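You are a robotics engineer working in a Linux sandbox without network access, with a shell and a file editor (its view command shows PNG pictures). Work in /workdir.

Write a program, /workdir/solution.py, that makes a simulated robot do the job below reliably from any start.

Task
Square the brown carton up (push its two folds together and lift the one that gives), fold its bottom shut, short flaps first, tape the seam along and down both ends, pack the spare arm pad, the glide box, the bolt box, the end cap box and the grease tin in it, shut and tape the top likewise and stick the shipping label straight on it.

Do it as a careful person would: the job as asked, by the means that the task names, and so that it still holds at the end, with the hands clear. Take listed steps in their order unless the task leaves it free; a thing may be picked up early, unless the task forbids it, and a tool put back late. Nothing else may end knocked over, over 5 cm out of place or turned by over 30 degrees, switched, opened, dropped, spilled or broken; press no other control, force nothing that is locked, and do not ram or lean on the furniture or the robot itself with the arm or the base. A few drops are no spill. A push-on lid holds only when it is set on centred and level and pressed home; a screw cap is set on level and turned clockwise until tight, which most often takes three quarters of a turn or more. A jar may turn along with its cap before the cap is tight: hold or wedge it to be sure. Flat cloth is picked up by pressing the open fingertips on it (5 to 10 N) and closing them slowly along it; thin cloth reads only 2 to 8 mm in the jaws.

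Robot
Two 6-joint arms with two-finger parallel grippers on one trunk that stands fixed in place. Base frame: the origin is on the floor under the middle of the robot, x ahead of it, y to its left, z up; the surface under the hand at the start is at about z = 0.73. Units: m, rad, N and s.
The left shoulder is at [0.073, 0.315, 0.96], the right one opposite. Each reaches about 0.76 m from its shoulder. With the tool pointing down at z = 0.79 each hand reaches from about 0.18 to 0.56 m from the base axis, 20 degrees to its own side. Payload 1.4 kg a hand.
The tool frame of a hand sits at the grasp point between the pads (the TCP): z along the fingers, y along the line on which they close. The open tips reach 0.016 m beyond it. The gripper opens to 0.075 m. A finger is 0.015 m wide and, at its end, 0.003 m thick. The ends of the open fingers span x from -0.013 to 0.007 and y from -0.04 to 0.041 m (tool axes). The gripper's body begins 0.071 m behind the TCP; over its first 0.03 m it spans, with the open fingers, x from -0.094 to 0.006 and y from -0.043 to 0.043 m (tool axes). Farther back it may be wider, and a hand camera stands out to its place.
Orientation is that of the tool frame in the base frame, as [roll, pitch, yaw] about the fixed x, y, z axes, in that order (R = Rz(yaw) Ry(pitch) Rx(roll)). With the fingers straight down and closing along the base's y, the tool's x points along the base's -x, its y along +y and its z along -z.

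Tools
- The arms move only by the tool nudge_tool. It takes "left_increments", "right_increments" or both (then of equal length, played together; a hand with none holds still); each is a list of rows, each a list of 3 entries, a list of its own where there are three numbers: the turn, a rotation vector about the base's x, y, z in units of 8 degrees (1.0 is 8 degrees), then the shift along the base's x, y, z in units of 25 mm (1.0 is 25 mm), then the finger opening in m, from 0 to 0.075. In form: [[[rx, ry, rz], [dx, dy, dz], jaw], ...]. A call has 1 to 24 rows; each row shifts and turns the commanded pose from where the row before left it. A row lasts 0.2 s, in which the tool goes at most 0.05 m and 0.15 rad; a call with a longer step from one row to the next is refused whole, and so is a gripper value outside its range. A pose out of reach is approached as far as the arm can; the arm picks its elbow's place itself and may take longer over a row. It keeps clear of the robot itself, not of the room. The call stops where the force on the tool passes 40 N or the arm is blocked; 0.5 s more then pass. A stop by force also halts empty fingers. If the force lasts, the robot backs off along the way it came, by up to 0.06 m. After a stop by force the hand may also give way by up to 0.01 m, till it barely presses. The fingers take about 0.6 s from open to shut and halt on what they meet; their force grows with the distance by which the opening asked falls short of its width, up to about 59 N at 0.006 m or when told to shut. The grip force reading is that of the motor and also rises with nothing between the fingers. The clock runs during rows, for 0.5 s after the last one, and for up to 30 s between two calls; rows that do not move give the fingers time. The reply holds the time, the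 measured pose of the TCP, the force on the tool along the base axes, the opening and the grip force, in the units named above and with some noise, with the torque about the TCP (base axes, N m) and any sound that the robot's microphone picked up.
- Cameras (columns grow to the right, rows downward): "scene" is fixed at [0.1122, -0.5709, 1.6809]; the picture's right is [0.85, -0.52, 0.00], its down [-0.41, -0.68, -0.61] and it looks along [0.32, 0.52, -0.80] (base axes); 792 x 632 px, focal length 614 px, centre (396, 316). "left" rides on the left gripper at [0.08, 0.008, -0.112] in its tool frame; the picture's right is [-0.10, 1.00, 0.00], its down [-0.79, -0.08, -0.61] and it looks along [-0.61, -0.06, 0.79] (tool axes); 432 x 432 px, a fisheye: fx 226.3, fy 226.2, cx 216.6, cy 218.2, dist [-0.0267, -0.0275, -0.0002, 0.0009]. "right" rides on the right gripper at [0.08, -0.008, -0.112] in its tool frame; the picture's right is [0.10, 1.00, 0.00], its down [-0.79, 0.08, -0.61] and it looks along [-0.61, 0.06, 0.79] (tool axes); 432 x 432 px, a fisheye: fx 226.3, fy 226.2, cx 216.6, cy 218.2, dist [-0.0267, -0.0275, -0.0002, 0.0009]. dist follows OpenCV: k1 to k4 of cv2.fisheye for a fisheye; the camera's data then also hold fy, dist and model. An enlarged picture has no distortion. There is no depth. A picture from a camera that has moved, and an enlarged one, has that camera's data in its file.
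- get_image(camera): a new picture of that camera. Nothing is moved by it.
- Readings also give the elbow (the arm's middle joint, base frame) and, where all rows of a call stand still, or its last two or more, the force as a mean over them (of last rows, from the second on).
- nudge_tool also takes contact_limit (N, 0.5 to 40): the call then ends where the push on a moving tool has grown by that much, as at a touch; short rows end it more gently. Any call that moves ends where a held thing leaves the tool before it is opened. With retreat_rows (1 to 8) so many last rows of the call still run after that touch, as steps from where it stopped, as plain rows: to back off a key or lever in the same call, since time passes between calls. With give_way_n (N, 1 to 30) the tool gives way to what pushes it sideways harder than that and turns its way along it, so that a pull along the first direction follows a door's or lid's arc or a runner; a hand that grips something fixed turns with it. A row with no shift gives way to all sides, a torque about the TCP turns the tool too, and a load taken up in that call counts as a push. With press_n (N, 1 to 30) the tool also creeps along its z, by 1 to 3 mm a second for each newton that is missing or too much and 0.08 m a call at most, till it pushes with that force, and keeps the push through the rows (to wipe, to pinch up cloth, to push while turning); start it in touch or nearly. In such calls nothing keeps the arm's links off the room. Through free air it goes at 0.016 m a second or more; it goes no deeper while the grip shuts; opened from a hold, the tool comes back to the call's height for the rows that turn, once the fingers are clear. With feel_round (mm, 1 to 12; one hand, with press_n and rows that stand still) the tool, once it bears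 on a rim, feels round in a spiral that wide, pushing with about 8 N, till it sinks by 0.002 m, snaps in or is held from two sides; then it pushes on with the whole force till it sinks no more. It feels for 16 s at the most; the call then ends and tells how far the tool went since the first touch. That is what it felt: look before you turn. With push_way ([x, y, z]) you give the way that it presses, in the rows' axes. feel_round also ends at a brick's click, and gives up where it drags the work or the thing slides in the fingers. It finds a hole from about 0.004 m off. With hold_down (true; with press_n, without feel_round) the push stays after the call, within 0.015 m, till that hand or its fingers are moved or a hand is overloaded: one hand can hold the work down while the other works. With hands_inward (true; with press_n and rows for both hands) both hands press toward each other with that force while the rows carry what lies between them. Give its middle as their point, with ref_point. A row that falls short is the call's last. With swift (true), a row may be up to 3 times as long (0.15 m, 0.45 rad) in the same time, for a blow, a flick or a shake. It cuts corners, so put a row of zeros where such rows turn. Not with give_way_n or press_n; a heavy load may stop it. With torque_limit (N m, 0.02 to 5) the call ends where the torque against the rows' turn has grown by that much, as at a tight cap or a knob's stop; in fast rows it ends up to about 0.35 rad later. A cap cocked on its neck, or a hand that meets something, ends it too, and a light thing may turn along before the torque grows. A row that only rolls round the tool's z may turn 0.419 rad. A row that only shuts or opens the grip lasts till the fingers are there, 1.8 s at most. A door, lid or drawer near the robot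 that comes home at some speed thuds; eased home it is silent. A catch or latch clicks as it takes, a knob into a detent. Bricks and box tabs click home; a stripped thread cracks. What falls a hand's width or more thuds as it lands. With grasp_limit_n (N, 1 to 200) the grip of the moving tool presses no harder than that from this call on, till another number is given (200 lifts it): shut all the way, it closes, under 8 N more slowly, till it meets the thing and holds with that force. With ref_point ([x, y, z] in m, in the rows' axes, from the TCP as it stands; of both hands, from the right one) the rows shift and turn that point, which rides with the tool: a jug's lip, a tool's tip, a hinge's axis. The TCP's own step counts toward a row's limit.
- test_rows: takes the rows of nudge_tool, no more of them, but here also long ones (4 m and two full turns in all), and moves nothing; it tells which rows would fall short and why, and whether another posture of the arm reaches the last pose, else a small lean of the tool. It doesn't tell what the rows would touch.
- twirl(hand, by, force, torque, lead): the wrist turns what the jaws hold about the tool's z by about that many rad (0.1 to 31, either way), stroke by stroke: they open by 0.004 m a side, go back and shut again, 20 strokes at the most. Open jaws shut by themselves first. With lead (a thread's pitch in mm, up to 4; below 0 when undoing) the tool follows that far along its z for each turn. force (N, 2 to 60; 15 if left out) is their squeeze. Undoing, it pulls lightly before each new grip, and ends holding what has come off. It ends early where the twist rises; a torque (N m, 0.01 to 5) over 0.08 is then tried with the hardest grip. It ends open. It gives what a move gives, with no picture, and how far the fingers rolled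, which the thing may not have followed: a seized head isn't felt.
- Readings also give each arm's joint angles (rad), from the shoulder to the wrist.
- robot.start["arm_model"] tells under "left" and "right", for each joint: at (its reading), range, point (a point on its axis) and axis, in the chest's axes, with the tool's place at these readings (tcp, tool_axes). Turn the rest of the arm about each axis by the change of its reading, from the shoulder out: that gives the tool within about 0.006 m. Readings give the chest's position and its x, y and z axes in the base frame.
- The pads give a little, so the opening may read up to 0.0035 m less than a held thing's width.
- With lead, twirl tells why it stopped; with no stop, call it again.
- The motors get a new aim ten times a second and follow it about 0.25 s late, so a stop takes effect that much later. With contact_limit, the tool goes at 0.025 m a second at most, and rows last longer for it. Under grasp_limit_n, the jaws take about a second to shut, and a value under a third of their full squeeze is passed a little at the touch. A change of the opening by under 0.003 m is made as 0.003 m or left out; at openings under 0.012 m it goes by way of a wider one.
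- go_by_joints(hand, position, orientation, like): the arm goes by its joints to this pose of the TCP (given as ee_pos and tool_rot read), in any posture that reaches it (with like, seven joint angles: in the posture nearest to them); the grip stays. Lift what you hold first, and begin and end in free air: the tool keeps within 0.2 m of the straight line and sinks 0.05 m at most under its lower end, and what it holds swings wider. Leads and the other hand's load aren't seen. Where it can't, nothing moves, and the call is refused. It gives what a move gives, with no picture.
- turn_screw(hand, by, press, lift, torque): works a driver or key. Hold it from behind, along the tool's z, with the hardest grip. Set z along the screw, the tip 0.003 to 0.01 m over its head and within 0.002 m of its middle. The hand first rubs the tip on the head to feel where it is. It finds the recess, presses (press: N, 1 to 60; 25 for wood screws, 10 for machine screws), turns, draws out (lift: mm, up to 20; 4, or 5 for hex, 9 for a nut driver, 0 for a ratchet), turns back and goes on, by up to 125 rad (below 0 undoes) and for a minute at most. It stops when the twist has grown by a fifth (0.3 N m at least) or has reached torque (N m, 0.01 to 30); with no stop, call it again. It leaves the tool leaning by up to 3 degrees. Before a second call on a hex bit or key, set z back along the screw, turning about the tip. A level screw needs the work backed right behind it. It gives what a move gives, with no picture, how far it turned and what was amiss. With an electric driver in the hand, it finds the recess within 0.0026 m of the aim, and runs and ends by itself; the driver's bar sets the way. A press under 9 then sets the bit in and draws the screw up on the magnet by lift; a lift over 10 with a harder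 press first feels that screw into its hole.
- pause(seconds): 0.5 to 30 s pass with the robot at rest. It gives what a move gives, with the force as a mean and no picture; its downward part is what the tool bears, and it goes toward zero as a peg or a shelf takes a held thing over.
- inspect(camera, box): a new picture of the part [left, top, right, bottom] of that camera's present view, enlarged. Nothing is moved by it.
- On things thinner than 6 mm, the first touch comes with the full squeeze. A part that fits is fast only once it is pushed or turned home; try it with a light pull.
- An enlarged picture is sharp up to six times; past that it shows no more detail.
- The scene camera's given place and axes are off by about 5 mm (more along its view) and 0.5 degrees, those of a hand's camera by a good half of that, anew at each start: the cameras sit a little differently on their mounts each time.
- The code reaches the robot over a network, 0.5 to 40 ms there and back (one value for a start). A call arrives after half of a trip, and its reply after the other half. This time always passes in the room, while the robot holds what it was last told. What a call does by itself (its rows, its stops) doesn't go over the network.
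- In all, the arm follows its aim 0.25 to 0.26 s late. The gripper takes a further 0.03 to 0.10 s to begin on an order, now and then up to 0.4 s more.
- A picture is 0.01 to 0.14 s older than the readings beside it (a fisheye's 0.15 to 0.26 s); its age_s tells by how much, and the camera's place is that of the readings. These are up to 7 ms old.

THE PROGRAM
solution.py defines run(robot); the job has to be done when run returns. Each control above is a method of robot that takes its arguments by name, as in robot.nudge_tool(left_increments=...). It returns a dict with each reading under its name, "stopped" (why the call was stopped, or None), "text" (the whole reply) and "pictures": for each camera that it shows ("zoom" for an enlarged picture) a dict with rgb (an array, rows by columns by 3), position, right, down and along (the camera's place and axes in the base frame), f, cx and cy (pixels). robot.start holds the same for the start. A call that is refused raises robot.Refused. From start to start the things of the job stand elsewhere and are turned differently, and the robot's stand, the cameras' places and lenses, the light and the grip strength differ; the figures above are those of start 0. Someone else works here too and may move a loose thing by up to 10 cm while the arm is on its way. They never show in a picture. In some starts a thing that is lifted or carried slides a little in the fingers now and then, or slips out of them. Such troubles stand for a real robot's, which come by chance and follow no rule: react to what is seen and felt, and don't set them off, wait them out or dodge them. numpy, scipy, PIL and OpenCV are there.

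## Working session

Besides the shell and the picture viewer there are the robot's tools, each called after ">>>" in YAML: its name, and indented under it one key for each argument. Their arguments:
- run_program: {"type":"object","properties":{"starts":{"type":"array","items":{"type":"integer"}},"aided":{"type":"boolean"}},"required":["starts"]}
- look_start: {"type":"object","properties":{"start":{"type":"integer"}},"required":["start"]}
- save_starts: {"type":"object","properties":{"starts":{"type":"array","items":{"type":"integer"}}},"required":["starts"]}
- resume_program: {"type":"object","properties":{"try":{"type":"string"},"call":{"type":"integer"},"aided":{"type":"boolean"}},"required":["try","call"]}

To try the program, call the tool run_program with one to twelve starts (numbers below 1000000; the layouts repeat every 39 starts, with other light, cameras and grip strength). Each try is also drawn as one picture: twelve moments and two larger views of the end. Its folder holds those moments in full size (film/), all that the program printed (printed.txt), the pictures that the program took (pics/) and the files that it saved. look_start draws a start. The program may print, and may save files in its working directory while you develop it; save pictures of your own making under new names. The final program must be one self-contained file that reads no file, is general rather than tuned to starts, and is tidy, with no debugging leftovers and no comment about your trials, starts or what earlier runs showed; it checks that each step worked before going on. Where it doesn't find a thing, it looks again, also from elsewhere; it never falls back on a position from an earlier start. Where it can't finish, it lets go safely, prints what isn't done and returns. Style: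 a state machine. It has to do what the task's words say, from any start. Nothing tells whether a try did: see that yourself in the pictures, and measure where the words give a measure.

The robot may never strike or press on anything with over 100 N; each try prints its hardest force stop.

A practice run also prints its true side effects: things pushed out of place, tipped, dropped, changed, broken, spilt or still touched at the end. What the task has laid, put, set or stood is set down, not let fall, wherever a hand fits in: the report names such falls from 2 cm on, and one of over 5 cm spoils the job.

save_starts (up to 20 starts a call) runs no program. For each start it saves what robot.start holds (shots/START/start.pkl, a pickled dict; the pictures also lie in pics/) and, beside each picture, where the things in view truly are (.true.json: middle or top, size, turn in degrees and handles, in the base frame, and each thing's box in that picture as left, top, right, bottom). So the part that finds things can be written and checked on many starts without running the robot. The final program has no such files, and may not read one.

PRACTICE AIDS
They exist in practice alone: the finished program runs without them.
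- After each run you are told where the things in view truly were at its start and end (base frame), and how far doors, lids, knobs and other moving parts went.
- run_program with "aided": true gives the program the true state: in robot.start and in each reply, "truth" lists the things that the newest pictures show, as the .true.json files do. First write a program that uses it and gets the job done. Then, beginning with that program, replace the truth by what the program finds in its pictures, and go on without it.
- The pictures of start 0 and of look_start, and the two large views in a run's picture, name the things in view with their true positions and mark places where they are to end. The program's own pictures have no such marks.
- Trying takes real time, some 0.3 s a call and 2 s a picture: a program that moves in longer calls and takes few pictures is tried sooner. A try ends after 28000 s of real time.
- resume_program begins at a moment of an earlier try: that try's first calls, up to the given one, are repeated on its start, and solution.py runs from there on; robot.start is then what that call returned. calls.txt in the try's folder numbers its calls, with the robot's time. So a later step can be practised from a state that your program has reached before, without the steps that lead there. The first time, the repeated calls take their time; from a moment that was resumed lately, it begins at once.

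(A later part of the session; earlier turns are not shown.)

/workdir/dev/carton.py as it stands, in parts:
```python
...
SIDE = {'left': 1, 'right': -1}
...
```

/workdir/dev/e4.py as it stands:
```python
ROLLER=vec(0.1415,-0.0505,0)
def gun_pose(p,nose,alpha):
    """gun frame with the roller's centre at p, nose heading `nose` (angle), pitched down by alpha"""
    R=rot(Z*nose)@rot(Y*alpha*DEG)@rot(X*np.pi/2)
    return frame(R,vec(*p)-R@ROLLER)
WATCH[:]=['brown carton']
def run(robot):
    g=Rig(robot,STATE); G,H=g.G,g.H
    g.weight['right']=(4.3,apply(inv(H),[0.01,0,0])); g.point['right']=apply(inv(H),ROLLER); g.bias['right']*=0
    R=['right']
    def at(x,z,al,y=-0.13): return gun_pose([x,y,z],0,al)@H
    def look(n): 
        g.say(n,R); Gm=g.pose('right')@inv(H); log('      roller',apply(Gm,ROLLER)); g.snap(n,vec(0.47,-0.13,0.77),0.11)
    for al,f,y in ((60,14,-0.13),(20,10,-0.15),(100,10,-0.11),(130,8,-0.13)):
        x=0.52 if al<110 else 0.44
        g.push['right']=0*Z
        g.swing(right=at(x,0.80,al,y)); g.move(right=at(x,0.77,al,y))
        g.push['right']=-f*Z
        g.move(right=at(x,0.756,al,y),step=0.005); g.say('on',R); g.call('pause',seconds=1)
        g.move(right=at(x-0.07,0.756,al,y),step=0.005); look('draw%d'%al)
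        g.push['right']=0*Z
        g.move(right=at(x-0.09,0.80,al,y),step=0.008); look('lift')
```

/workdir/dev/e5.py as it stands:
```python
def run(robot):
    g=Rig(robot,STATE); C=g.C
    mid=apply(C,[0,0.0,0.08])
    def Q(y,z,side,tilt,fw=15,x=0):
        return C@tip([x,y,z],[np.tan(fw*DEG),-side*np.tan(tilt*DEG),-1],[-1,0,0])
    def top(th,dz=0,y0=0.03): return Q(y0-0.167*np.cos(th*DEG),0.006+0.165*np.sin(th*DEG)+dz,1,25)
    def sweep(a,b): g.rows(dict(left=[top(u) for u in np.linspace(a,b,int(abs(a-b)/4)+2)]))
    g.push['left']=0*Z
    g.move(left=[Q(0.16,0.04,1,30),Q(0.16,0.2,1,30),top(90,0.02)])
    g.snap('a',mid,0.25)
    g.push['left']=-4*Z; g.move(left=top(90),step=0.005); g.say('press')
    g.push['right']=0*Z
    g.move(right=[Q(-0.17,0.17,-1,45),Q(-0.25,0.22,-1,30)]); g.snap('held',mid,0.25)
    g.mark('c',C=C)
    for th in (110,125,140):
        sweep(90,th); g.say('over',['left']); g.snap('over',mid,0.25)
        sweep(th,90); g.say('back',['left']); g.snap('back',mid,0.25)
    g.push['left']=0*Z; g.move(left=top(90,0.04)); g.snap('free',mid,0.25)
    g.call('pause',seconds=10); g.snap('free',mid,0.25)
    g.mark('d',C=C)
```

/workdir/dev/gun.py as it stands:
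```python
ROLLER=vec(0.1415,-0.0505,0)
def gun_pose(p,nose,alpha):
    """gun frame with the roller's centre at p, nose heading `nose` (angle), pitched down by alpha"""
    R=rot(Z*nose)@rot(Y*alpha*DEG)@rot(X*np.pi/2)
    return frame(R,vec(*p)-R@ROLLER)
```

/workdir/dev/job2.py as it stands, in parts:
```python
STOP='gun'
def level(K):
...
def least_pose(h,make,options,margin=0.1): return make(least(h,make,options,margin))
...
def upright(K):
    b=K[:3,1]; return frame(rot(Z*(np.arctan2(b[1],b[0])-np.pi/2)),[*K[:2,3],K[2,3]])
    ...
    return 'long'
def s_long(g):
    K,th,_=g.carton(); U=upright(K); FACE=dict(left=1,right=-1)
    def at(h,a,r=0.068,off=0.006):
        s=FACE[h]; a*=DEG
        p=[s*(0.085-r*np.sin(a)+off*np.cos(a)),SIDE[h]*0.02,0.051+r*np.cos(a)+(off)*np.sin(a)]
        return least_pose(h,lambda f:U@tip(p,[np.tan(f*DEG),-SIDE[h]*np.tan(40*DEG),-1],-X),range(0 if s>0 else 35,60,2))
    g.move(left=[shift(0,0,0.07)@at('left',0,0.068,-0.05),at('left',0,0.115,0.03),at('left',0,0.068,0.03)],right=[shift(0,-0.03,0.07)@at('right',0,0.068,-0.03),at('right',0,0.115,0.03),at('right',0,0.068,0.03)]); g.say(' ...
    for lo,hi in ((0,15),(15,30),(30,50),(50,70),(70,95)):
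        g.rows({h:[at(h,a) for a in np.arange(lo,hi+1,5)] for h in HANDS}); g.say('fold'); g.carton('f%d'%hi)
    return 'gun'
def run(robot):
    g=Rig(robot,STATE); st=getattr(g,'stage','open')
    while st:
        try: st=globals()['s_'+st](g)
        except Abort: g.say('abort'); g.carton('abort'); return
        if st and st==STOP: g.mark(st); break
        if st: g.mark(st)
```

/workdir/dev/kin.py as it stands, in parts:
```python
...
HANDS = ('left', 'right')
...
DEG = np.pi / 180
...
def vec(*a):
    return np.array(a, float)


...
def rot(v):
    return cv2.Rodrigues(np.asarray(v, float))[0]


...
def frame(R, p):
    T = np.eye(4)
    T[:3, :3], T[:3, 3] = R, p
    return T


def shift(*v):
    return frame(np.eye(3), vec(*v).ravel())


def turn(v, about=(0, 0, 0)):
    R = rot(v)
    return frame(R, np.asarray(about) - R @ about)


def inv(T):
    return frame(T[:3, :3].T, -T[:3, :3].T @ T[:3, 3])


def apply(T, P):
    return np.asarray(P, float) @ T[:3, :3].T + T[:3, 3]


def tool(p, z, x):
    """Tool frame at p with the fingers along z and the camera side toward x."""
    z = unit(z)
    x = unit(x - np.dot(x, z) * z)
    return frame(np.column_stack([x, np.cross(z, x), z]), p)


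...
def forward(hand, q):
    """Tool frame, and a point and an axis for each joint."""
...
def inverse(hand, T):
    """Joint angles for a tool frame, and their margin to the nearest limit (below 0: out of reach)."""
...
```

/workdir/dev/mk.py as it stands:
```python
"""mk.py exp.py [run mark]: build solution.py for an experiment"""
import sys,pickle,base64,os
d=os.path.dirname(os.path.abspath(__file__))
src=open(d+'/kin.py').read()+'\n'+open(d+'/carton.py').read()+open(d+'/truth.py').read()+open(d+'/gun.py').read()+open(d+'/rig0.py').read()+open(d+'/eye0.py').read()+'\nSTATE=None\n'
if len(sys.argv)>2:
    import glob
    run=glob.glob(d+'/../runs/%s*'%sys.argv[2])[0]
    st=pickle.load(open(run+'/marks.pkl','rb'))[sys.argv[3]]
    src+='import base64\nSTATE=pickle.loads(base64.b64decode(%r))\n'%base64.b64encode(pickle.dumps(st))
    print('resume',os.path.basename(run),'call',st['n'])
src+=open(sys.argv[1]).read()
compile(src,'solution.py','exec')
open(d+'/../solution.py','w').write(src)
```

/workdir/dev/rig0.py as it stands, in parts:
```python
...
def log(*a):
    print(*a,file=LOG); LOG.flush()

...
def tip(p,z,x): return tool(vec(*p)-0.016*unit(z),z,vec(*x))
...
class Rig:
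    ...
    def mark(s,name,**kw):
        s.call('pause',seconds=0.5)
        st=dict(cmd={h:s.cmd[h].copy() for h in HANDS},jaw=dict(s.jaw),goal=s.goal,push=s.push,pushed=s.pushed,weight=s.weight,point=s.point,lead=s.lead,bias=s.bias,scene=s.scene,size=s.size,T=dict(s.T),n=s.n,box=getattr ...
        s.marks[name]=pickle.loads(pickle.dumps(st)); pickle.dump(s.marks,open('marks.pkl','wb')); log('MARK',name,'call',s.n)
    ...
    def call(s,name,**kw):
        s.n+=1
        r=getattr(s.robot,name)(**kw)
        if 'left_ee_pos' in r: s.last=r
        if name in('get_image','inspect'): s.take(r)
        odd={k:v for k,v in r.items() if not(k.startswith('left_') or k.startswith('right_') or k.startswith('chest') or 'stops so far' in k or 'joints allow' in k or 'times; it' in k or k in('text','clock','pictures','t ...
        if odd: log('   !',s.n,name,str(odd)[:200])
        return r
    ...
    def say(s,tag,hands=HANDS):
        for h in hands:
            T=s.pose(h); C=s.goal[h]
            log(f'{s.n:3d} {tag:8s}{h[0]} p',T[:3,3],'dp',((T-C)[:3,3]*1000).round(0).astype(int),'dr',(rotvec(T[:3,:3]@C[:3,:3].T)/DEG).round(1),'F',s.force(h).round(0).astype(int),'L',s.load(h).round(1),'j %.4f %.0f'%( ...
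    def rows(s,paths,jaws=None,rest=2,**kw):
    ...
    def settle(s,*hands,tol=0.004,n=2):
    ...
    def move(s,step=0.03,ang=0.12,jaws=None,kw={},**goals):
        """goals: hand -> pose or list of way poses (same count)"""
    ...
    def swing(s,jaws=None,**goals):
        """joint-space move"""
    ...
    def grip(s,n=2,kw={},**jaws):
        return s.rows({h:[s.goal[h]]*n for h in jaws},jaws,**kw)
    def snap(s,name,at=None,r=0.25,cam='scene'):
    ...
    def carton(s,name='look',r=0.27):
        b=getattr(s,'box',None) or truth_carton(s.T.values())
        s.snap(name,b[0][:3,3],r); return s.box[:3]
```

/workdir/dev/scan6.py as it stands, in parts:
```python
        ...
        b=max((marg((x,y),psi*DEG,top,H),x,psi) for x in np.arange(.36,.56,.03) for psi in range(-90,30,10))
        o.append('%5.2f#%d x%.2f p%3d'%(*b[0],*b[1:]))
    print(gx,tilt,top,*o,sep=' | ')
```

View /workdir/view/m.png

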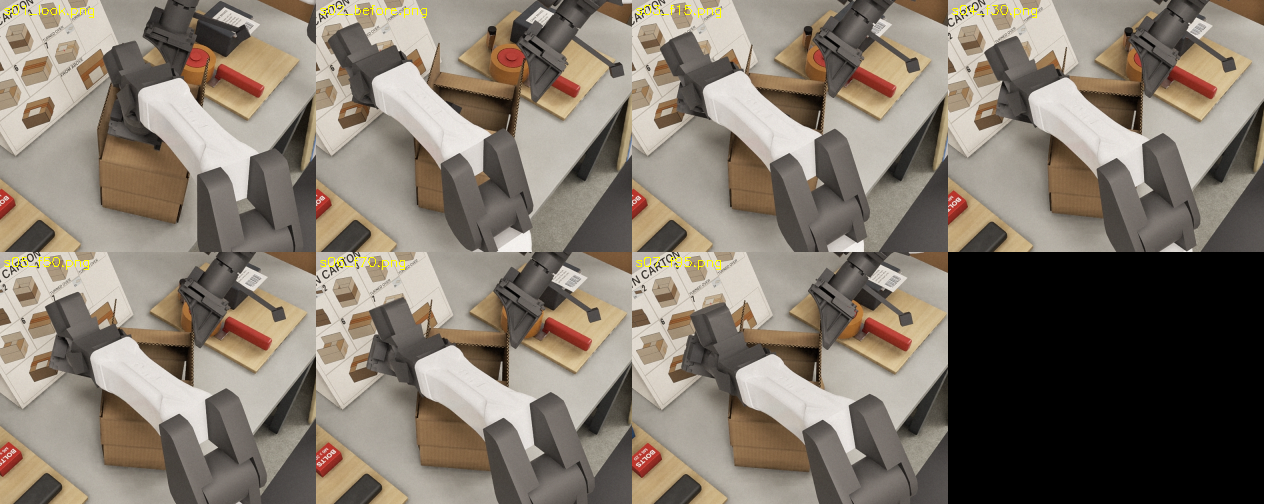

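```bash
cd /workdir
cd dev; cat > scan9.py <<'E'
from kin import *
exec(open('gun.py').read())
def m(c,psi,top,H,s,dz,als):
    n=vec(np.cos(psi),np.sin(psi),0)
    return max(inverse('right',gun_pose(vec(*c,top+dz)+s*n,psi,al)@H)[1] for al in als)
for gx in (-.06,-.1):
 for tilt in (20,35,50,65):
  H=tool([gx,-.015,-.004],[np.tan(tilt*DEG),0,-1],-X)
  for top in (.922,.836):
    o=[]
    for psi in (0,20,40,60,80):
        best=[]
        for x in np.arange(.33,.52,.02):
          for y in (-.1,-.05,0,.05):
            A=lambda *a:m((x,y),psi*DEG,top,H,*a)
            rest=min(A(.12,.012,[20,30,40,50]),A(0,.012,[20,30,40,50]),A(-.136,0,[10,20,30,40]),A(-.136,-.05,[10,20,30,40]),A(-.136,-.05,[55]))
            best.append((rest,x,y,min(rest,A(.14,-.045,[78]))))
        b=max(best); f=max(best,key=lambda t:t[3])
        o.append('%5.2f(%.2f,%5.2f) %5.2f'%(*b[:3],f[3]))
    print(gx,tilt,top,*o,sep='|')
E
python3 scan9.py
```

```text
-0.06|20|0.922| 0.21(0.51,-0.10)  0.08| 0.34(0.49, 0.05)  0.12|-0.16(0.33, 0.05) -1.00|-0.79(0.33, 0.05) -1.78|-1.11(0.33,-0.10) -2.15
-0.06|20|0.836| 0.03(0.51,-0.10) -0.08| 0.33(0.49, 0.05)  0.18| 0.23(0.35, 0.05) -0.70|-0.54(0.33, 0.05) -1.34|-0.88(0.33,-0.10) -1.74
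-0.06|35|0.922| 0.23(0.51,-0.10)  0.02| 0.48(0.49, 0.00)  0.06| 0.20(0.33, 0.05) -0.76|-0.38(0.33, 0.05) -1.57|-0.90(0.33,-0.05) -2.01
-0.06|35|0.836| 0.03(0.51,-0.05) -0.07| 0.37(0.49,-0.10)  0.20| 0.36(0.47, 0.05) -0.31|-0.06(0.33, 0.05) -0.93|-0.64(0.33,-0.05) -1.39
-0.06|50|0.922| 0.15(0.51,-0.10) -0.10| 0.56(0.51,-0.05) -0.18| 0.45(0.43, 0.05) -0.62|-0.29(0.37, 0.05) -1.31|-0.63(0.33, 0.05) -1.70
-0.06|50|0.836| 0.03(0.51,-0.10) -0.06| 0.41(0.51,-0.10)  0.21| 0.50(0.45, 0.05) -0.08| 0.06(0.35, 0.05) -0.51|-0.32(0.33, 0.05) -0.92
-0.06|65|0.922|-0.04(0.51,-0.10) -0.35| 0.53(0.51,-0.05) -0.31| 0.56(0.45, 0.05) -0.53| 0.02(0.47, 0.05) -1.02|-0.42(0.33, 0.05) -1.30
-0.06|65|0.836|-0.04(0.51,-0.10) -0.14| 0.27(0.51,-0.10)  0.06| 0.62(0.51, 0.00)  0.04| 0.35(0.47, 0.05) -0.33|-0.09(0.33, 0.05) -0.43
-0.1|20|0.922| 0.18(0.51,-0.10)  0.04| 0.35(0.49, 0.05)  0.02|-0.25(0.33, 0.05) -1.16|-0.76(0.33, 0.05) -1.93|-1.08(0.33,-0.10) -2.31
-0.1|20|0.836|-0.04(0.51,-0.10) -0.12| 0.32(0.51, 0.05)  0.10| 0.23(0.33, 0.05) -0.75|-0.51(0.33, 0.05) -1.36|-0.84(0.33,-0.10) -1.77
-0.1|35|0.922| 0.19(0.51,-0.10) -0.18| 0.48(0.49, 0.00) -0.16|-0.14(0.45, 0.05) -1.02|-0.46(0.33, 0.05) -1.83|-0.91(0.33,-0.05) -2.27
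-0.1|35|0.836| 0.00(0.51,-0.10) -0.06| 0.35(0.51,-0.05)  0.12| 0.28(0.39, 0.05) -0.41|-0.13(0.33, 0.05) -1.06|-0.65(0.33, 0.00) -1.52
-0.1|50|0.922| 0.06(0.51,-0.10) -0.29| 0.51(0.51, 0.00) -0.34| 0.23(0.47, 0.05) -0.95|-0.37(0.33, 0.05) -1.64|-0.69(0.33, 0.05) -2.05
-0.1|50|0.836| 0.06(0.51,-0.10) -0.08| 0.41(0.51,-0.10) -0.00| 0.48(0.45, 0.05) -0.28|-0.01(0.33, 0.05) -0.71|-0.45(0.33, 0.05) -1.14
-0.1|65|0.922|-0.14(0.49,-0.10) -0.70| 0.51(0.51,-0.05) -0.52| 0.39(0.47, 0.05) -0.91|-0.21(0.49, 0.05) -1.41|-0.60(0.33, 0.05) -1.70
-0.1|65|0.836|-0.14(0.49,-0.10) -0.33| 0.35(0.51,-0.10) -0.11| 0.57(0.51, 0.05) -0.17| 0.13(0.47, 0.05) -0.40|-0.26(0.33, 0.05) -0.67
```

```bash
cd /workdir/dev; cat > scan9.py <<'E'
from kin import *
exec(open('gun.py').read())
def m(c,psi,top,H,s,dz,als):
    n=vec(np.cos(psi),np.sin(psi),0)
    return max((inverse('right',gun_pose(vec(*c,top+dz)+s*n,psi,al)@H)[1],al) for al in als)
for gx in (-.06,):
 for tilt in (15,25,35):
  H=tool([gx,-.015,-.004],[np.tan(tilt*DEG),0,-1],-X)
  for top in (.922,.836):
    o=[]
    for y in (-.1,-.05,0,.05):
        best=[]
        for x in np.arange(.35,.52,.02):
          for psi in range(0,30,3):
            A=lambda *a:m((x,y),psi*DEG,top,H,*a)
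            r=[A(.14,-.045,[78]),A(.136,0,[70,80]),A(.06,.012,[40,50,60,70]),A(-.06,.012,[20,30,40,50,60]),A(-.136,0,[10,20,30,40]),A(-.136,-.05,[10,20,30,40]),A(-.136,-.05,[55])]
            best.append((min(r)[0],x,psi,r.index(min(r))))
        b=max(best)
        o.append('%5.2f x%.2f p%2d #%d'%b)
    print(gx,tilt,top,*o,sep=' | ')
H=tool([-.06,-.015,-.004],[np.tan(25*DEG),0,-1],-X); np.set_printoptions(precision=2,suppress=True)
for top in (.922,.836):
  for s,dz,al in((.15,-.045,78),(.136,0,75),(.06,.012,60),(-.06,.012,45),(-.136,0,35),(-.136,-.05,30),(-.136,-.05,55)):
    psi=15*DEG;T=gun_pose(vec(.43,-.03,top+dz)+s*vec(np.cos(psi),np.sin(psi),0),psi,al)@H; q,mm=inverse('right',T); print(s,al,q,'%.2f'%mm,T[:3,3],'knu',forward('right',q)[1][4],'cam',apply(T,[.095,0,-.125]))
E
python3 scan9.py
```

```text
-0.06 | 15 | 0.922 |  0.15 x0.39 p 6 #5 |  0.18 x0.37 p15 #4 |  0.09 x0.35 p21 #0 | -0.05 x0.35 p21 #6
-0.06 | 15 | 0.836 |  0.15 x0.39 p12 #0 |  0.17 x0.35 p21 #4 | -0.03 x0.35 p24 #5 | -0.05 x0.39 p18 #6
-0.06 | 25 | 0.922 |  0.19 x0.39 p 6 #5 |  0.14 x0.37 p12 #5 |  0.13 x0.35 p18 #5 | -0.07 x0.35 p18 #6
-0.06 | 25 | 0.836 |  0.18 x0.39 p12 #5 |  0.17 x0.35 p21 #5 | -0.01 x0.35 p27 #0 | -0.08 x0.39 p18 #5
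-0.06 | 35 | 0.922 |  0.09 x0.37 p 9 #4 |  0.06 x0.39 p 9 #4 |  0.03 x0.35 p18 #0 | -0.16 x0.35 p15 #6
-0.06 | 35 | 0.836 |  0.19 x0.35 p18 #4 |  0.16 x0.35 p21 #5 |  0.06 x0.35 p24 #5 | -0.07 x0.39 p15 #5
0.15 78 [0.26 1.17 0.24 1.52 1.13 1.57] -1.22 [0.57 0.01 1.08] knu [ 0.55 -0.17  1.09] cam [ 0.56 -0.07  1.22]
0.136 75 [0.26 1.08 0.24 1.56 1.13 1.57] -1.03 [0.54 0.   1.13] knu [ 0.54 -0.17  1.13] cam [ 0.53 -0.08  1.26]
0.06 60 [0.26 0.36 1.41 0.85 1.13 1.57] 0.40 [ 0.42 -0.03  1.13] knu [ 0.45 -0.2   1.15] cam [ 0.37 -0.12  1.25]
-0.06 45 [ 0.26 -0.36  2.3   0.42  1.14  1.57] 0.40 [ 0.26 -0.07  1.1 ] knu [ 0.28 -0.24  1.12] cam [ 0.18 -0.17  1.2 ]
-0.136 35 [ 0.26 -0.93  2.71  0.4   1.14  1.57] 0.35 [ 0.16 -0.1   1.07] knu [ 0.18 -0.27  1.08] cam [ 0.07 -0.2   1.15]
-0.136 30 [ 0.26 -1.01  3.    0.11  1.14  1.57] 0.05 [ 0.15 -0.1   1.  ] knu [ 0.16 -0.27  1.02] cam [ 0.05 -0.2   1.07]
-0.136 55 [ 0.26 -0.48  2.5   0.52  1.14  1.57] 0.40 [ 0.21 -0.08  1.06] knu [ 0.24 -0.25  1.08] cam [ 0.16 -0.17  1.17]
0.15 78 [0.26 1.32 0.24 1.38 1.13 1.57] -0.63 [0.57 0.01 1.  ] knu [ 0.58 -0.16  1.02] cam [ 0.56 -0.07  1.13]
0.136 75 [0.26 1.22 0.24 1.42 1.13 1.57] -0.31 [0.54 0.   1.04] knu [ 0.57 -0.16  1.06] cam [ 0.53 -0.08  1.17]
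0.06 60 [0.26 0.4  1.7  0.52 1.13 1.57] 0.40 [ 0.42 -0.03  1.04] knu [ 0.45 -0.2   1.07] cam [ 0.37 -0.12  1.16]
-0.06 45 [ 0.26 -0.24  2.58  0.02  1.14  1.57] 0.40 [ 0.26 -0.07  1.02] knu [ 0.28 -0.24  1.04] cam [ 0.18 -0.17  1.11]
-0.136 35 [ 0.26 -0.8   3.03 -0.05  1.14  1.57] 0.02 [ 0.16 -0.1   0.98] knu [ 0.18 -0.27  1.  ] cam [ 0.07 -0.2   1.06]
-0.136 30 [ 0.26  0.13  3.29 -1.32  1.14  1.57] -0.24 [ 0.15 -0.1   0.92] knu [ 0.16 -0.27  0.93] cam [ 0.05 -0.2   0.99]
-0.136 55 [ 0.26 -0.28  2.76  0.05  1.14  1.57] 0.29 [ 0.21 -0.08  0.97] knu [ 0.24 -0.25  1.  ] cam [ 0.16 -0.17  1.09]
```

```bash
cd /workdir/dev; cat > scan9.py <<'E'
from kin import *
exec(open('gun.py').read()); np.set_printoptions(precision=2,suppress=True)
def m(c,psi,top,H,s,dz,als):
    n=vec(np.cos(psi),np.sin(psi),0)
    return max((inverse('right',gun_pose(vec(*c,top+dz)+s*n,psi,al)@H)[1],al) for al in als)
for tilt in (-20,0,20):
  H=tool([-.07,-.015,-.004],[np.tan(tilt*DEG),0,-1],X)
  for top in (.922,.836):
   for c in ((.42,-.1),(.45,-.02),(.5,-.02),(.45,.05)):
    o=[]
    for psi in range(-90,-10,15):
            A=lambda *a:m(c,psi*DEG,top,H,*a)
            r=[A(.14,-.045,[85]),A(.136,0,[70,80]),A(.06,.012,[50,60,70]),A(-.06,.012,[40,50,60]),A(-.136,0,[30,40]),A(-.136,-.05,[30,40]),A(-.136,-.05,[65])]
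            o.append('%5.2f#%d'%(min(r)[0],r.index(min(r))))
    print('%3d'%tilt,top,'%.2f %5.2f'%c,*o)
E
python3 scan9.py; grep -n "" e5.py e4.py | cut -c1-260
```

```text
-20 0.922 0.42 -0.10  0.14#6  0.14#6  0.10#0  0.02#0 -0.09#0 -0.29#2
-20 0.922 0.45 -0.02  0.14#0  0.19#0  0.19#0  0.18#0  0.08#5  0.01#5
-20 0.922 0.50 -0.02 -0.23#4  0.22#0  0.24#0  0.22#5  0.10#5 -0.03#5
-20 0.922 0.45  0.05 -1.14#4  0.19#0  0.23#0  0.25#0  0.18#5  0.06#5
-20 0.836 0.42 -0.10 -0.49#0 -0.39#0 -0.34#0 -0.41#6 -0.75#5 -1.56#5
-20 0.836 0.45 -0.02 -0.39#0 -0.28#0 -0.19#0 -0.19#6 -0.38#5 -0.70#5
-20 0.836 0.50 -0.02 -0.27#0 -0.16#0 -0.08#0 -0.12#6 -0.32#5 -0.62#5
-20 0.836 0.45  0.05 -1.04#5 -0.22#0 -0.13#0 -0.04#0 -0.17#6 -0.41#5
  0 0.922 0.42 -0.10  0.34#4  0.49#4  0.66#4  0.57#6  0.30#5  0.09#5
  0 0.922 0.45 -0.02 -0.90#4  0.48#4  0.69#4  0.68#5  0.58#5  0.28#5
  0 0.922 0.50 -0.02 -1.30#4  0.20#4  0.79#4  0.70#5  0.61#5  0.33#5
  0 0.922 0.45  0.05 -2.31#4 -0.78#4  0.66#4  0.80#5  0.65#5  0.51#5
  0 0.836 0.42 -0.10  0.22#0  0.36#0  0.37#5  0.18#5  0.01#5 -0.20#5
  0 0.836 0.45 -0.02 -0.54#4  0.51#4  0.56#0  0.36#5  0.16#5  0.00#5
  0 0.836 0.50 -0.02 -0.95#4  0.56#0  0.61#0  0.38#5  0.18#5  0.03#5
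  0 0.836 0.45  0.05 -1.95#4 -0.42#4  0.58#0  0.53#5  0.31#5  0.12#5
 20 0.922 0.42 -0.10 -1.74#4  0.17#4  0.42#4  0.56#4  0.61#5  0.35#5
 20 0.922 0.45 -0.02 -3.63#4 -1.36#4  0.42#4  0.62#4  0.77#0  0.09#0
 20 0.922 0.50 -0.02 -3.72#4 -1.50#4  0.31#4  0.72#4  0.31#0 -0.77#0
 20 0.922 0.45  0.05 -5.53#4 -2.87#4 -0.83#4  0.60#4  0.81#4 -0.11#0
 20 0.836 0.42 -0.10 -1.06#4  0.30#4  0.42#4  0.56#4  0.43#5  0.05#5
 20 0.836 0.45 -0.02 -2.95#4 -0.73#4  0.45#4  0.62#4  0.71#5  0.31#5
 20 0.836 0.50 -0.02 -3.07#4 -0.90#4  0.53#4  0.72#4  0.74#5 -0.02#0
 20 0.836 0.45  0.05 -4.83#4 -2.24#4 -0.24#4  0.60#4  0.81#4  0.59#5
e5.py:1:def run(robot):
e5.py:2:    g=Rig(robot,STATE); C=g.C
e5.py:3:    mid=apply(C,[0,0.0,0.08])
e5.py:4:    def Q(y,z,side,tilt,fw=15,x=0):
e5.py:5:        return C@tip([x,y,z],[np.tan(fw*DEG),-side*np.tan(tilt*DEG),-1],[-1,0,0])
e5.py:6:    def top(th,dz=0,y0=0.03): return Q(y0-0.167*np.cos(th*DEG),0.006+0.165*np.sin(th*DEG)+dz,1,25)
e5.py:7:    def sweep(a,b): g.rows(dict(left=[top(u) for u in np.linspace(a,b,int(abs(a-b)/4)+2)]))
e5.py:8:    g.push['left']=0*Z
e5.py:9:    g.move(left=[Q(0.16,0.04,1,30),Q(0.16,0.2,1,30),top(90,0.02)])
e5.py:10:    g.snap('a',mid,0.25)
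e5.py:11:    g.push['left']=-4*Z; g.move(left=top(90),step=0.005); g.say('press')
e5.py:12:    g.push['right']=0*Z
e5.py:13:    g.move(right=[Q(-0.17,0.17,-1,45),Q(-0.25,0.22,-1,30)]); g.snap('held',mid,0.25)
e5.py:14:    g.mark('c',C=C)
e5.py:15:    for th in (110,125,140):
e5.py:16:        sweep(90,th); g.say('over',['left']); g.snap('over',mid,0.25)
e5.py:17:        sweep(th,90); g.say('back',['left']); g.snap('back',mid,0.25)
e5.py:18:    g.push['left']=0*Z; g.move(left=top(90,0.04)); g.snap('free',mid,0.25)
e5.py:19:    g.call('pause',seconds=10); g.snap('free',mid,0.25)
e5.py:20:    g.mark('d',C=C)
e4.py:1:ROLLER=vec(0.1415,-0.0505,0)
e4.py:2:def gun_pose(p,nose,alpha):
e4.py:3:    """gun frame with the roller's centre at p, nose heading `nose` (angle), pitched down by alpha"""
e4.py:4:    R=rot(Z*nose)@rot(Y*alpha*DEG)@rot(X*np.pi/2)
e4.py:5:    return frame(R,vec(*p)-R@ROLLER)
e4.py:6:WATCH[:]=['brown carton']
e4.py:7:def run(robot):
e4.py:8:    g=Rig(robot,STATE); G,H=g.G,g.H
e4.py:9:    g.weight['right']=(4.3,apply(inv(H),[0.01,0,0])); g.point['right']=apply(inv(H),ROLLER); g.bias['right']*=0
e4.py:10:    R=['right']
e4.py:11:    def at(x,z,al,y=-0.13): return gun_pose([x,y,z],0,al)@H
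e4.py:12:    def look(n): 
e4.py:13:        g.say(n,R); Gm=g.pose('right')@inv(H); log('      roller',apply(Gm,ROLLER)); g.snap(n,vec(0.47,-0.13,0.77),0.11)
e4.py:14:    for al,f,y in ((60,14,-0.13),(20,10,-0.15),(100,10,-0.11),(130,8,-0.13)):
e4.py:15:        x=0.52 if al<110 else 0.44
e4.py:16:        g.push['right']=0*Z
e4.py:17:        g.swing(right=at(x,0.80,al,y)); g.move(right=at(x,0.77,al,y))
e4.py:18:        g.push['right']=-f*Z
e4.py:19:        g.move(right=at(x,0.756,al,y),step=0.005); g.say('on',R); g.call('pause',seconds=1)
e4.py:20:        g.move(right=at(x-0.07,0.756,al,y),step=0.005); look('draw%d'%al)
e4.py:21:        g.push['right']=0*Z
e4.py:22:        g.move(right=at(x-0.09,0.80,al,y),step=0.008); look('lift')
```

```bash
cd /workdir; python3 - <<'E'
s=open('dev/job2.py').read()
a=s.index("def s_long(g)"); b=s.index("def run(robot)")
s=s[:a]+'''def on_flap(side,a,r,half,z0,off=0.004):
    a*=DEG; return side*(half-r*np.sin(a)+off*np.cos(a)),z0+r*np.cos(a)+off*np.sin(a)
def s_long(g):
    K,th,_=g.carton(); U=upright(K)
    def hold(a,up=0,r=0.045):
        y,z=on_flap(1,a,r,0.12,0.047)
        return least_pose('left',lambda f:U@tip([0.015,y,z+up],[np.tan(f*DEG),-np.tan(48*DEG),-1],-X),range(0,40,2))
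    def bend(a,up=0):
        y,z=on_flap(-1,a,0.066,0.12,0.047)
        return least_pose('right',lambda f:U@tip([0,y+0.006,z+up],[np.tan(f*DEG),np.tan(np.interp(a,[60,130],[15,0])*DEG),-1],-Y),range(0,40,2))
    g.move(left=[hold(60,0.04),hold(60)],right=[bend(60,0.04),bend(60,0.01)]); g.push['left']=-3*Z
    g.rows(dict(left=[hold(a) for a in range(66,101,6)],right=[bend(a) for a in range(66,101,6)])); g.say('hold'); g.carton('hold')
    for lo,hi in ((105,135),(140,155),(160,165)):
        g.rows(dict(right=[bend(a) for a in range(lo,hi+1,5)])); g.say('bend',['right']); g.carton('b%d'%hi)
    g.rows(dict(right=[bend(a,0.004) for a in range(150,79,-10)]+[bend(80,0.05)])); g.carton('rest')
    def front(a,r=0.068,off=0.007):
        x,z=on_flap(-1,a,r,0.085,0.051,off)
        return least_pose('right',lambda f:U@tip([x,0,z],[np.tan(f*DEG),np.tan(25*DEG),-1],-X),range(35,60,2))
    g.move(right=[front(0,0.125,-0.03),front(0,0.125,0.03),front(0,0.075,0.02)])
    for lo,hi in ((0,30),(35,60)):
        g.rows(dict(right=[front(a,np.interp(a,[0,40],[0.075,0.06])) for a in range(lo,hi+1,5)])); g.say('front',['right']); g.carton('f%d'%hi)
    g.push['left']=0*Z; g.push['right']=-2*Z
    g.move(left=[hold(85,0.01),shift(*(0.06*U[:3,1]+0.06*Z))@hold(85)],right=front(65,0.06))
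    g.push['right']=-6*Z; g.rows(dict(right=[front(a,0.06) for a in range(70,91,5)])); g.say('front',['right']); g.carton('front')
    return 'back'
def s_back(g):
    K,th,_=g.carton(); U=upright(K)
    def back(a,r=0.068,off=0.007):
        x,z=on_flap(1,a,r,0.085,0.051,off)
        return least_pose('left',lambda f:U@tip([x,0.08,z],[np.tan(f*DEG),-np.tan(45*DEG),-1],Y-0.0*X),range(0,60,2))
    g.move(left=[shift(*(0.07*U[:3,1]))@back(0,0.11,0.0),shift(*(0.07*U[:3,1]))@back(0,0.075,0.03),back(0,0.075,0.03)])
    for lo,hi in ((0,45),(50,90)):
        g.rows(dict(left=[back(a,np.interp(a,[0,40,70,90],[0.075,0.065,0.065,0.078])) for a in range(lo,hi+1,5)])); g.say('back',['left']); g.carton('k%d'%hi)
    g.move(left=back(90,0.085,0.012),jaws=dict(left=0.05)); g.grip(left=0.05); g.push['left']=-10*Z; g.move(left=back(90,0.085,0.004))
    g.push['right']=0*Z; g.move(right=shift(*(-0.06*U[:3,1]-0.03*U[:3,0]+0.06*Z))@g.goal['right']); g.say('held'); g.carton('held')
    return 'gun'
def gun_frame(g):
    t=g.T['red tape gun']; return frame(rot(Z*t['yaw']*DEG),t['centre'])
def s_gun(g):
    Hn=tool([-0.075,-0.015,-0.004],[np.tan(10*DEG),0,-1],-X); up=lambda T,d=0.07:shift(0,0,d)@T
    g.swing(right=tool([0.4,-0.38,0.95],[0.2,0,-1],-X),jaws=dict(right=0.06)); g.snap('gun',cam='right'); G=gun_frame(g)
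    g.move(right=up(G@Hn)); g.settle('right'); g.move(right=G@Hn,step=0.015); g.grip(n=5,right=0,kw=dict(grasp_limit_n=200)); g.say('grip',['right'])
    g.weight['right']=(4.3,apply(inv(Hn),[0.01,0,0])); G2=G@shift(-0.075,-0.05,0)@turn(Z*65*DEG)
    g.move(right=[up(G@Hn,0.04),up(G2@Hn,0.04)]); g.move(right=up(G2@Hn,-0.002),step=0.01); g.weight['right']=None; g.grip(n=3,right=0.06)
    g.move(right=up(G2@Hn)); g.snap('turned',cam='right'); G=gun_frame(g); log(G2[:3,3],g.T['red tape gun'])
    g.H=H=tool([-0.075,-0.015,-0.004],[np.tan(12*DEG),0,-1],X)
    g.swing(right=up(G@H)); g.settle('right'); g.move(right=G@H,step=0.015); g.grip(n=5,right=0); g.say('grip',['right']); g.snap('regrip',cam='right')
    g.weight['right']=(4.3,apply(inv(H),[0.01,0,0])); g.point['right']=apply(inv(H),ROLLER)
    g.move(right=up(G@H,0.16)); g.snap('lifted',cam='right')
    return 'tape'
'''+s[b:]
s=s.replace("STOP='gun'","STOP='tape'")
open('dev/job2.py','w').write(s)
r=open('dev/rig0.py').read().replace("mount=s.mount,","mount=s.mount,H=getattr(s,'H',None),")
open('dev/rig0.py','w').write(r)
E
python3 dev/mk.py dev/job2.py 034 long
```

```text
resume 034_start5 call 102
```

>>> resume_program:
  try: "034_start5"
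  call: 102
  aided: true

```text
start 5: the program ran to its end; ended at 216 s after 53 calls; force stops 0; side effects: tape gun is still touched; spares carton back bottom is still touched; picture: runs/036_start5/film.png
truly, at the start (base frame, m): brown carton middle [0.44, 0.025, 0.732], turned -90.0 degrees; spare arm pad middle [0.52, 0.318, 0.754], turned 90.0 degrees; brown carton inside top [0.395, 0.025, 0.818], turned -90.0 degrees; glide box middle [0.73, 0.278, 0.761], turned 90.0 degrees; bolt box middle [0.635, 0.273, 0.757], turned 90.0 degrees; end cap box middle [0.73, 0.373, 0.759], turned 180.0 degrees; grease tin middle [0.625, 0.368, 0.757], turned 90.0 degrees; shipping label middle [0.535, -0.515, 0.817], turned -90.0 degrees; brown carton back bottom flap middle [0.346, -0.145, 0.742], turned to 0.0 degrees (shut 90.0, open 0.0); brown carton front bottom flap middle [0.346, 0.025, 0.732], turned to 0.0 degrees (shut 90.0, open 0.0); brown carton back wall middle [0.44, -0.145, 0.742], turned to 178.0 degrees (shut 90.0, open 0.0); brown carton left bottom flap middle [0.35, 0.06, 0.739], turned to 0.0 degrees (shut 90.0, open 0.0); brown carton left wall middle [0.44, 0.06, 0.739], turned to 2.0 degrees (shut 90.0, open 0.0); brown carton back top flap middle [0.534, -0.145, 0.742], turned to 0.0 degrees (shut 90.0, open 0.0); brown carton front top flap middle [0.534, 0.025, 0.732], turned to 0.0 degrees (shut 90.0, open 0.0); brown carton left top flap middle [0.53, 0.06, 0.739], turned to 0.0 degrees (shut 90.0, open 0.0)
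truly, at the end (base frame, m): brown carton middle [0.451, -0.112, 0.865], turned -42.0 degrees; spare arm pad middle [0.52, 0.318, 0.754], turned 90.0 degrees; brown carton inside top [0.509, -0.047, 0.908], turned -42.0 degrees; glide box middle [0.73, 0.278, 0.761], turned 90.0 degrees; bolt box middle [0.635, 0.273, 0.757], turned 90.0 degrees; end cap box middle [0.73, 0.373, 0.759], turned 180.0 degrees; grease tin middle [0.625, 0.368, 0.757], turned 90.0 degrees; shipping label middle [0.535, -0.515, 0.817], turned -90.0 degrees; red tape gun middle [0.441, -0.41, 0.925], turned 64.0 degrees; brown carton back bottom flap middle [0.566, 0.011, 0.956], turned to 8.5 degrees (shut 90.0, open 0.0); brown carton left bottom flap middle [0.449, 0.006, 0.928], turned to 66.3 degrees (shut 90.0, open 0.0); brown carton back wall middle [0.569, 0.015, 0.862], turned to 91.3 degrees (shut 90.0, open 0.0); brown carton left wall middle [0.419, 0.033, 0.864], turned to 88.7 degrees (shut 90.0, open 0.0); label feeder middle [0.561, -0.515, 0.779], turned -90.0 degrees; packing board middle [0.52, -0.445, 0.736], turned -90.0 degrees; brown carton front bottom flap middle [0.453, -0.111, 0.959], turned to 1.4 degrees (shut 90.0, open 0.0)
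truly, parts that move: brown carton back bottom flap turns from 90 (shut) to 0 (open) degrees: 0 at the start, -1.5 to 8.5 on the way, 8.5 at the end; brown carton front bottom flap turns from 90 (shut) to 0 (open) degrees: 0 at the start, -1.5 to 7.9 on the way, 1.4 at the end; brown carton back wall turns from 90 (shut) to 0 (open) degrees: 178 at the start, 90.9 to 178 on the way, 91.3 at the end; brown carton left bottom flap turns from 90 (shut) to 0 (open) degrees: 0 at the start, 0 to 91.2 on the way, 66.3 at the end; brown carton left wall turns from 90 (shut) to 0 (open) degrees: 2 at the start, 2 to 89.1 on the way, 88.7 at the end; brown carton back top flap turns from 90 (shut) to 0 (open) degrees: 0 at the start, -15.8 to 0.7 on the way, -15.8 at the end; brown carton front top flap turns from 90 (shut) to 0 (open) degrees: 0 at the start, -1.3 to 7.9 on the way, 7.9 at the end; brown carton left top flap turns from 90 (shut) to 0 (open) degrees: 0 at the start, 0 to 0 on the way, 0 at the end
```

```bash
cd /workdir; dev/v 5 0.36 | sed 's/top:.*//'
```

```text
/workdir/runs/036_start5
     s01_look K [ 0.453 -0.024  0.866] a[ 0. -0. -1.] b[-0.47  0.88 -0.  ] open 87 bot:-2/62/-2/63 
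   unreachable right 5 [ 0.361  0.838  0.588  1.549  0.395 -0.7  ]
105 hold    l p [0.431 0.06  0.927] dp [5 0 4] dr [ 0.1 -0.6  0.8] F [0 2 7] L [-0.1 -0.2 -3. ] j 0.0000 36
105 hold    r p [ 0.478 -0.069  0.937] dp [ 2 -1 11] dr [ 0.5 -0.8 -0.2] F [-10  -7  -2] L [ 0.3  0.3 -2.5] j 0.0000 28
     s02_hold K [ 0.46  -0.026  0.866] a[-0.  0. -1.] b[-0.44  0.9   0.  ] open 88 bot:-2/85/-2/85 
107 bend    r p [ 0.482 -0.078  0.895] dp [-2  3 10] dr [ 0.6 -0.9  0.2] F [4 4 4] L [ 0.3 -0.9 -1.8] j 0.0000 28
     s03_b135 K [ 0.459 -0.027  0.866] a[ 0. -0. -1.] b[-0.44  0.9  -0.  ] open 88 bot:-2/88/-1/120 
109 bend    r p [ 0.488 -0.09   0.879] dp [-4  6  8] dr [ 0.4 -0.5  0.6] F [5 7 3] L [ 0.9 -1.6 -2.6] j 0.0000 28
     s04_b155 K [ 0.459 -0.028  0.866] a[ 0. -0. -1.] b[-0.44  0.9  -0.  ] open 88 bot:-2/88/-1/137 
111 bend    r p [ 0.495 -0.1    0.874] dp [-2  5  8] dr [ 0.5 -0.7  0.6] F [6 7 3] L [ 0.5 -1.3 -2.1] j 0.0000 29
     s05_b165 K [ 0.459 -0.028  0.866] a[ 0. -0. -1.] b[-0.45  0.9  -0.  ] open 88 bot:-2/88/-1/148 
     s06_rest K [ 0.459 -0.028  0.866] a[-0.  0. -1.] b[-0.44  0.9   0.  ] open 88 bot:-2/90/-1/80 
116 front   r p [ 0.388 -0.063  0.989] dp [-8 -3  1] dr [-0.4  1.1  0.3] F [-8 -4 -1] L [0.9 0.3 0.2] j 0.0000 29
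     s07_f30 K [ 0.474 -0.025  0.866] a[-0. -0. -1.] b[-0.5   0.87 -0.  ] open 88 bot:8/91/-0/80 
118 front   r p [ 0.409 -0.053  0.969] dp [-8 -3  3] dr [-0.4  1.   0.2] F [-8 -4 -1] L [ 1.1  0.9 -0.4] j 0.0000 29
     s08_f60 K [ 0.5   -0.007  0.866] a[-0. -0. -1.] b[-0.61  0.79 -0.  ] open 88 bot:6/91/-0/80 
121 front   r p [ 0.419 -0.054  0.928] dp [ -7 -10  -8] dr [-2.8  1.5 -1.1] F [-1 -2  7] L [-0.4 -0.1 -2.5] j 0.0000 28
     s09_front K [0.521 0.016 0.866] a[-0. -0. -1.] b[-0.64  0.77 -0.  ] open 89 bot:3/65/-0/80 
MARK back call 123
     s10_look K [0.521 0.016 0.866] a[-0. -0. -1.] b[-0.64  0.77 -0.  ] open 89 bot:3/65/-0/80 
126 back    l p [0.523 0.138 0.997] dp [27 23 18] dr [ 2.6 -6.4  4. ] F [10  4  5] L [-2.  -4.7 -2.4] j 0.0000 37
     s11_k45 K [0.52  0.015 0.866] a[-0. -0. -1.] b[-0.66  0.75 -0.  ] open 89 bot:4/65/7/80 
128 back    l p [0.523 0.136 0.995] dp [55 45 60] dr [  3.8 -15.    8.8] F [ 5 11 12] L [  1.5 -11.5 -10.4] j 0.0000 36
     s12_k90 K [0.521 0.015 0.866] a[ 0. -0. -1.] b[-0.66  0.75 -0.  ] open 89 bot:3/65/8/80 
133 held    l p [0.518 0.099 0.989] dp [55 13 56] dr [ -0.6 -14.6   7.4] F [ 2  5 19] L [ -2.9  -3.5 -14.3] j 0.0493 0
133 held    r p [ 0.441 -0.112  0.997] dp [-2 -2  0] dr [ 0.  -0.1 -0.2] F [ 0  0 -3] L [-0.4  0.2  0.1] j 0.0000 29
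     s13_held K [ 0.515 -0.044  0.865] a[-0.01 -0.01 -1.  ] b[-0.75  0.67 -0.  ] open 89 bot:2/66/8/80 
MARK gun call 135
     s14_gun K [ 0.514 -0.045  0.865] a[-0.01 -0.01 -1.  ] b[-0.75  0.67 -0.  ] open 89 bot:1/66/8/80 
141 grip    r p [ 0.44  -0.375  0.77 ] dp [2 0 3] dr [-0.4 -0.4  0. ] F [-1 -1  5] L [ 0.4 -0.2 -0.9] j 0.0221 52
     s15_turned K [ 0.51  -0.049  0.864] a[-0.01 -0.01 -1.  ] b[-0.75  0.67 -0.  ] open 89 bot:1/66/8/80 
[ 0.438 -0.41   0.771] {'name': 'red tape gun', 'centre': [0.443, -0.409, 0.771], 'size': [0.307, 0.125, 0.058], 'yaw': 65.0, 'tilt': 0, 'foot_top_z': [0.742, 0.8], 'handles': [[0.418, -0.501, 0.771]], 'at': 146}
151 grip    r p [ 0.424 -0.484  0.765] dp [-1  0 -2] dr [ 0.1 -0.1 -0.1] F [ 1 -1  4] L [-0.1  0.3 -0.1] j 0.0218 52
     s16_regrip K [ 0.51  -0.049  0.864] a[-0.01 -0.01 -1.  ] b[-0.75  0.67  0.  ] open 89 bot:1/66/8/80 
     s17_lifted K [ 0.51  -0.049  0.863] a[-0.01 -0.01 -1.  ] b[-0.75  0.67  0.  ] open 89 bot:1/66/8/80 
MARK tape call 155
```

View /workdir/view/m.png

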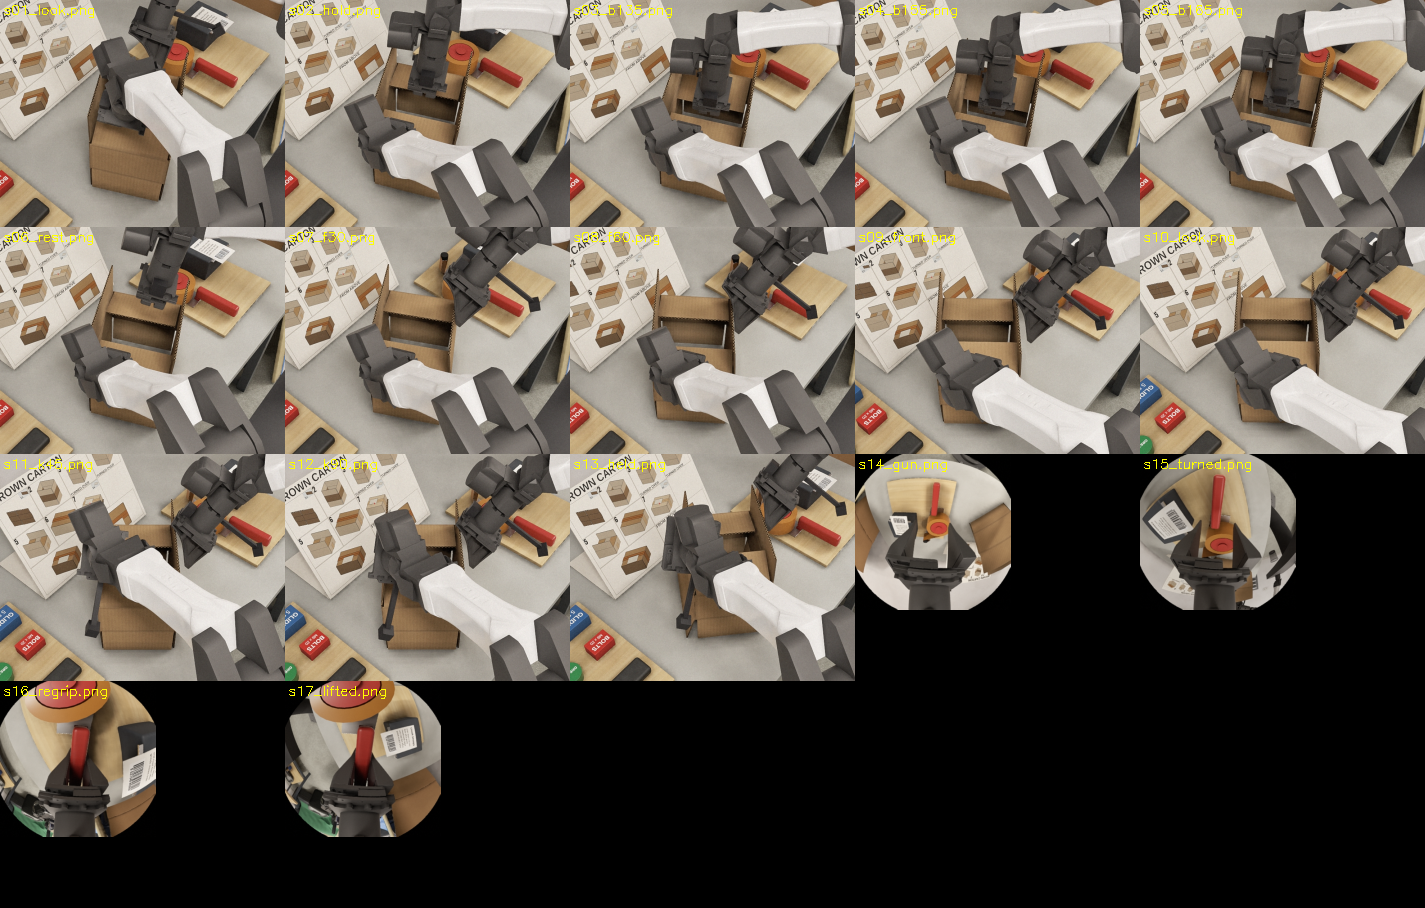

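```bash
cd /workdir
python3 - <<'E'
s=open('dev/job2.py').read()
b=s.index("def run(robot)")
s=s[:b]+'''def s_long(g):
    K,th,_=g.carton(); U=upright(K)
    def at(h,a,r=0.065,off=0.007):
        s=SIDE[h]; a*=DEG; lean=np.interp(a/DEG,[0,90,140],[25,25,8])*DEG
        p=[-0.02,s*(0.12-r*np.sin(a)+off*np.cos(a)),0.047+r*np.cos(a)+off*np.sin(a)]
        return least_pose(h,lambda f:U@tip(p,[np.tan(f*DEG),-s*np.tan(lean),-1],-X),range(0,40,2))
    for wait in (0,0,0,10,30,30,60):
        g.rows({h:[at(h,a) for a in np.arange(60,151,10)] for h in HANDS})
        for k in range(0,wait,30): g.call('pause',seconds=min(30,wait))
        g.carton('w%d'%wait)
        g.rows({h:[at(h,a) for a in np.arange(130,39,-15)] for h in HANDS}); g.carton('rest')
    g.call('pause',seconds=20); g.carton('rest20')
    return 'gun'
'''+s[b:]
s=s.replace("STOP='tape'","STOP='gun'")
open('dev/e13.py','w').write(s)
E
python3 dev/mk.py dev/e13.py 034 long
```

```text
resume 034_start5 call 102
```

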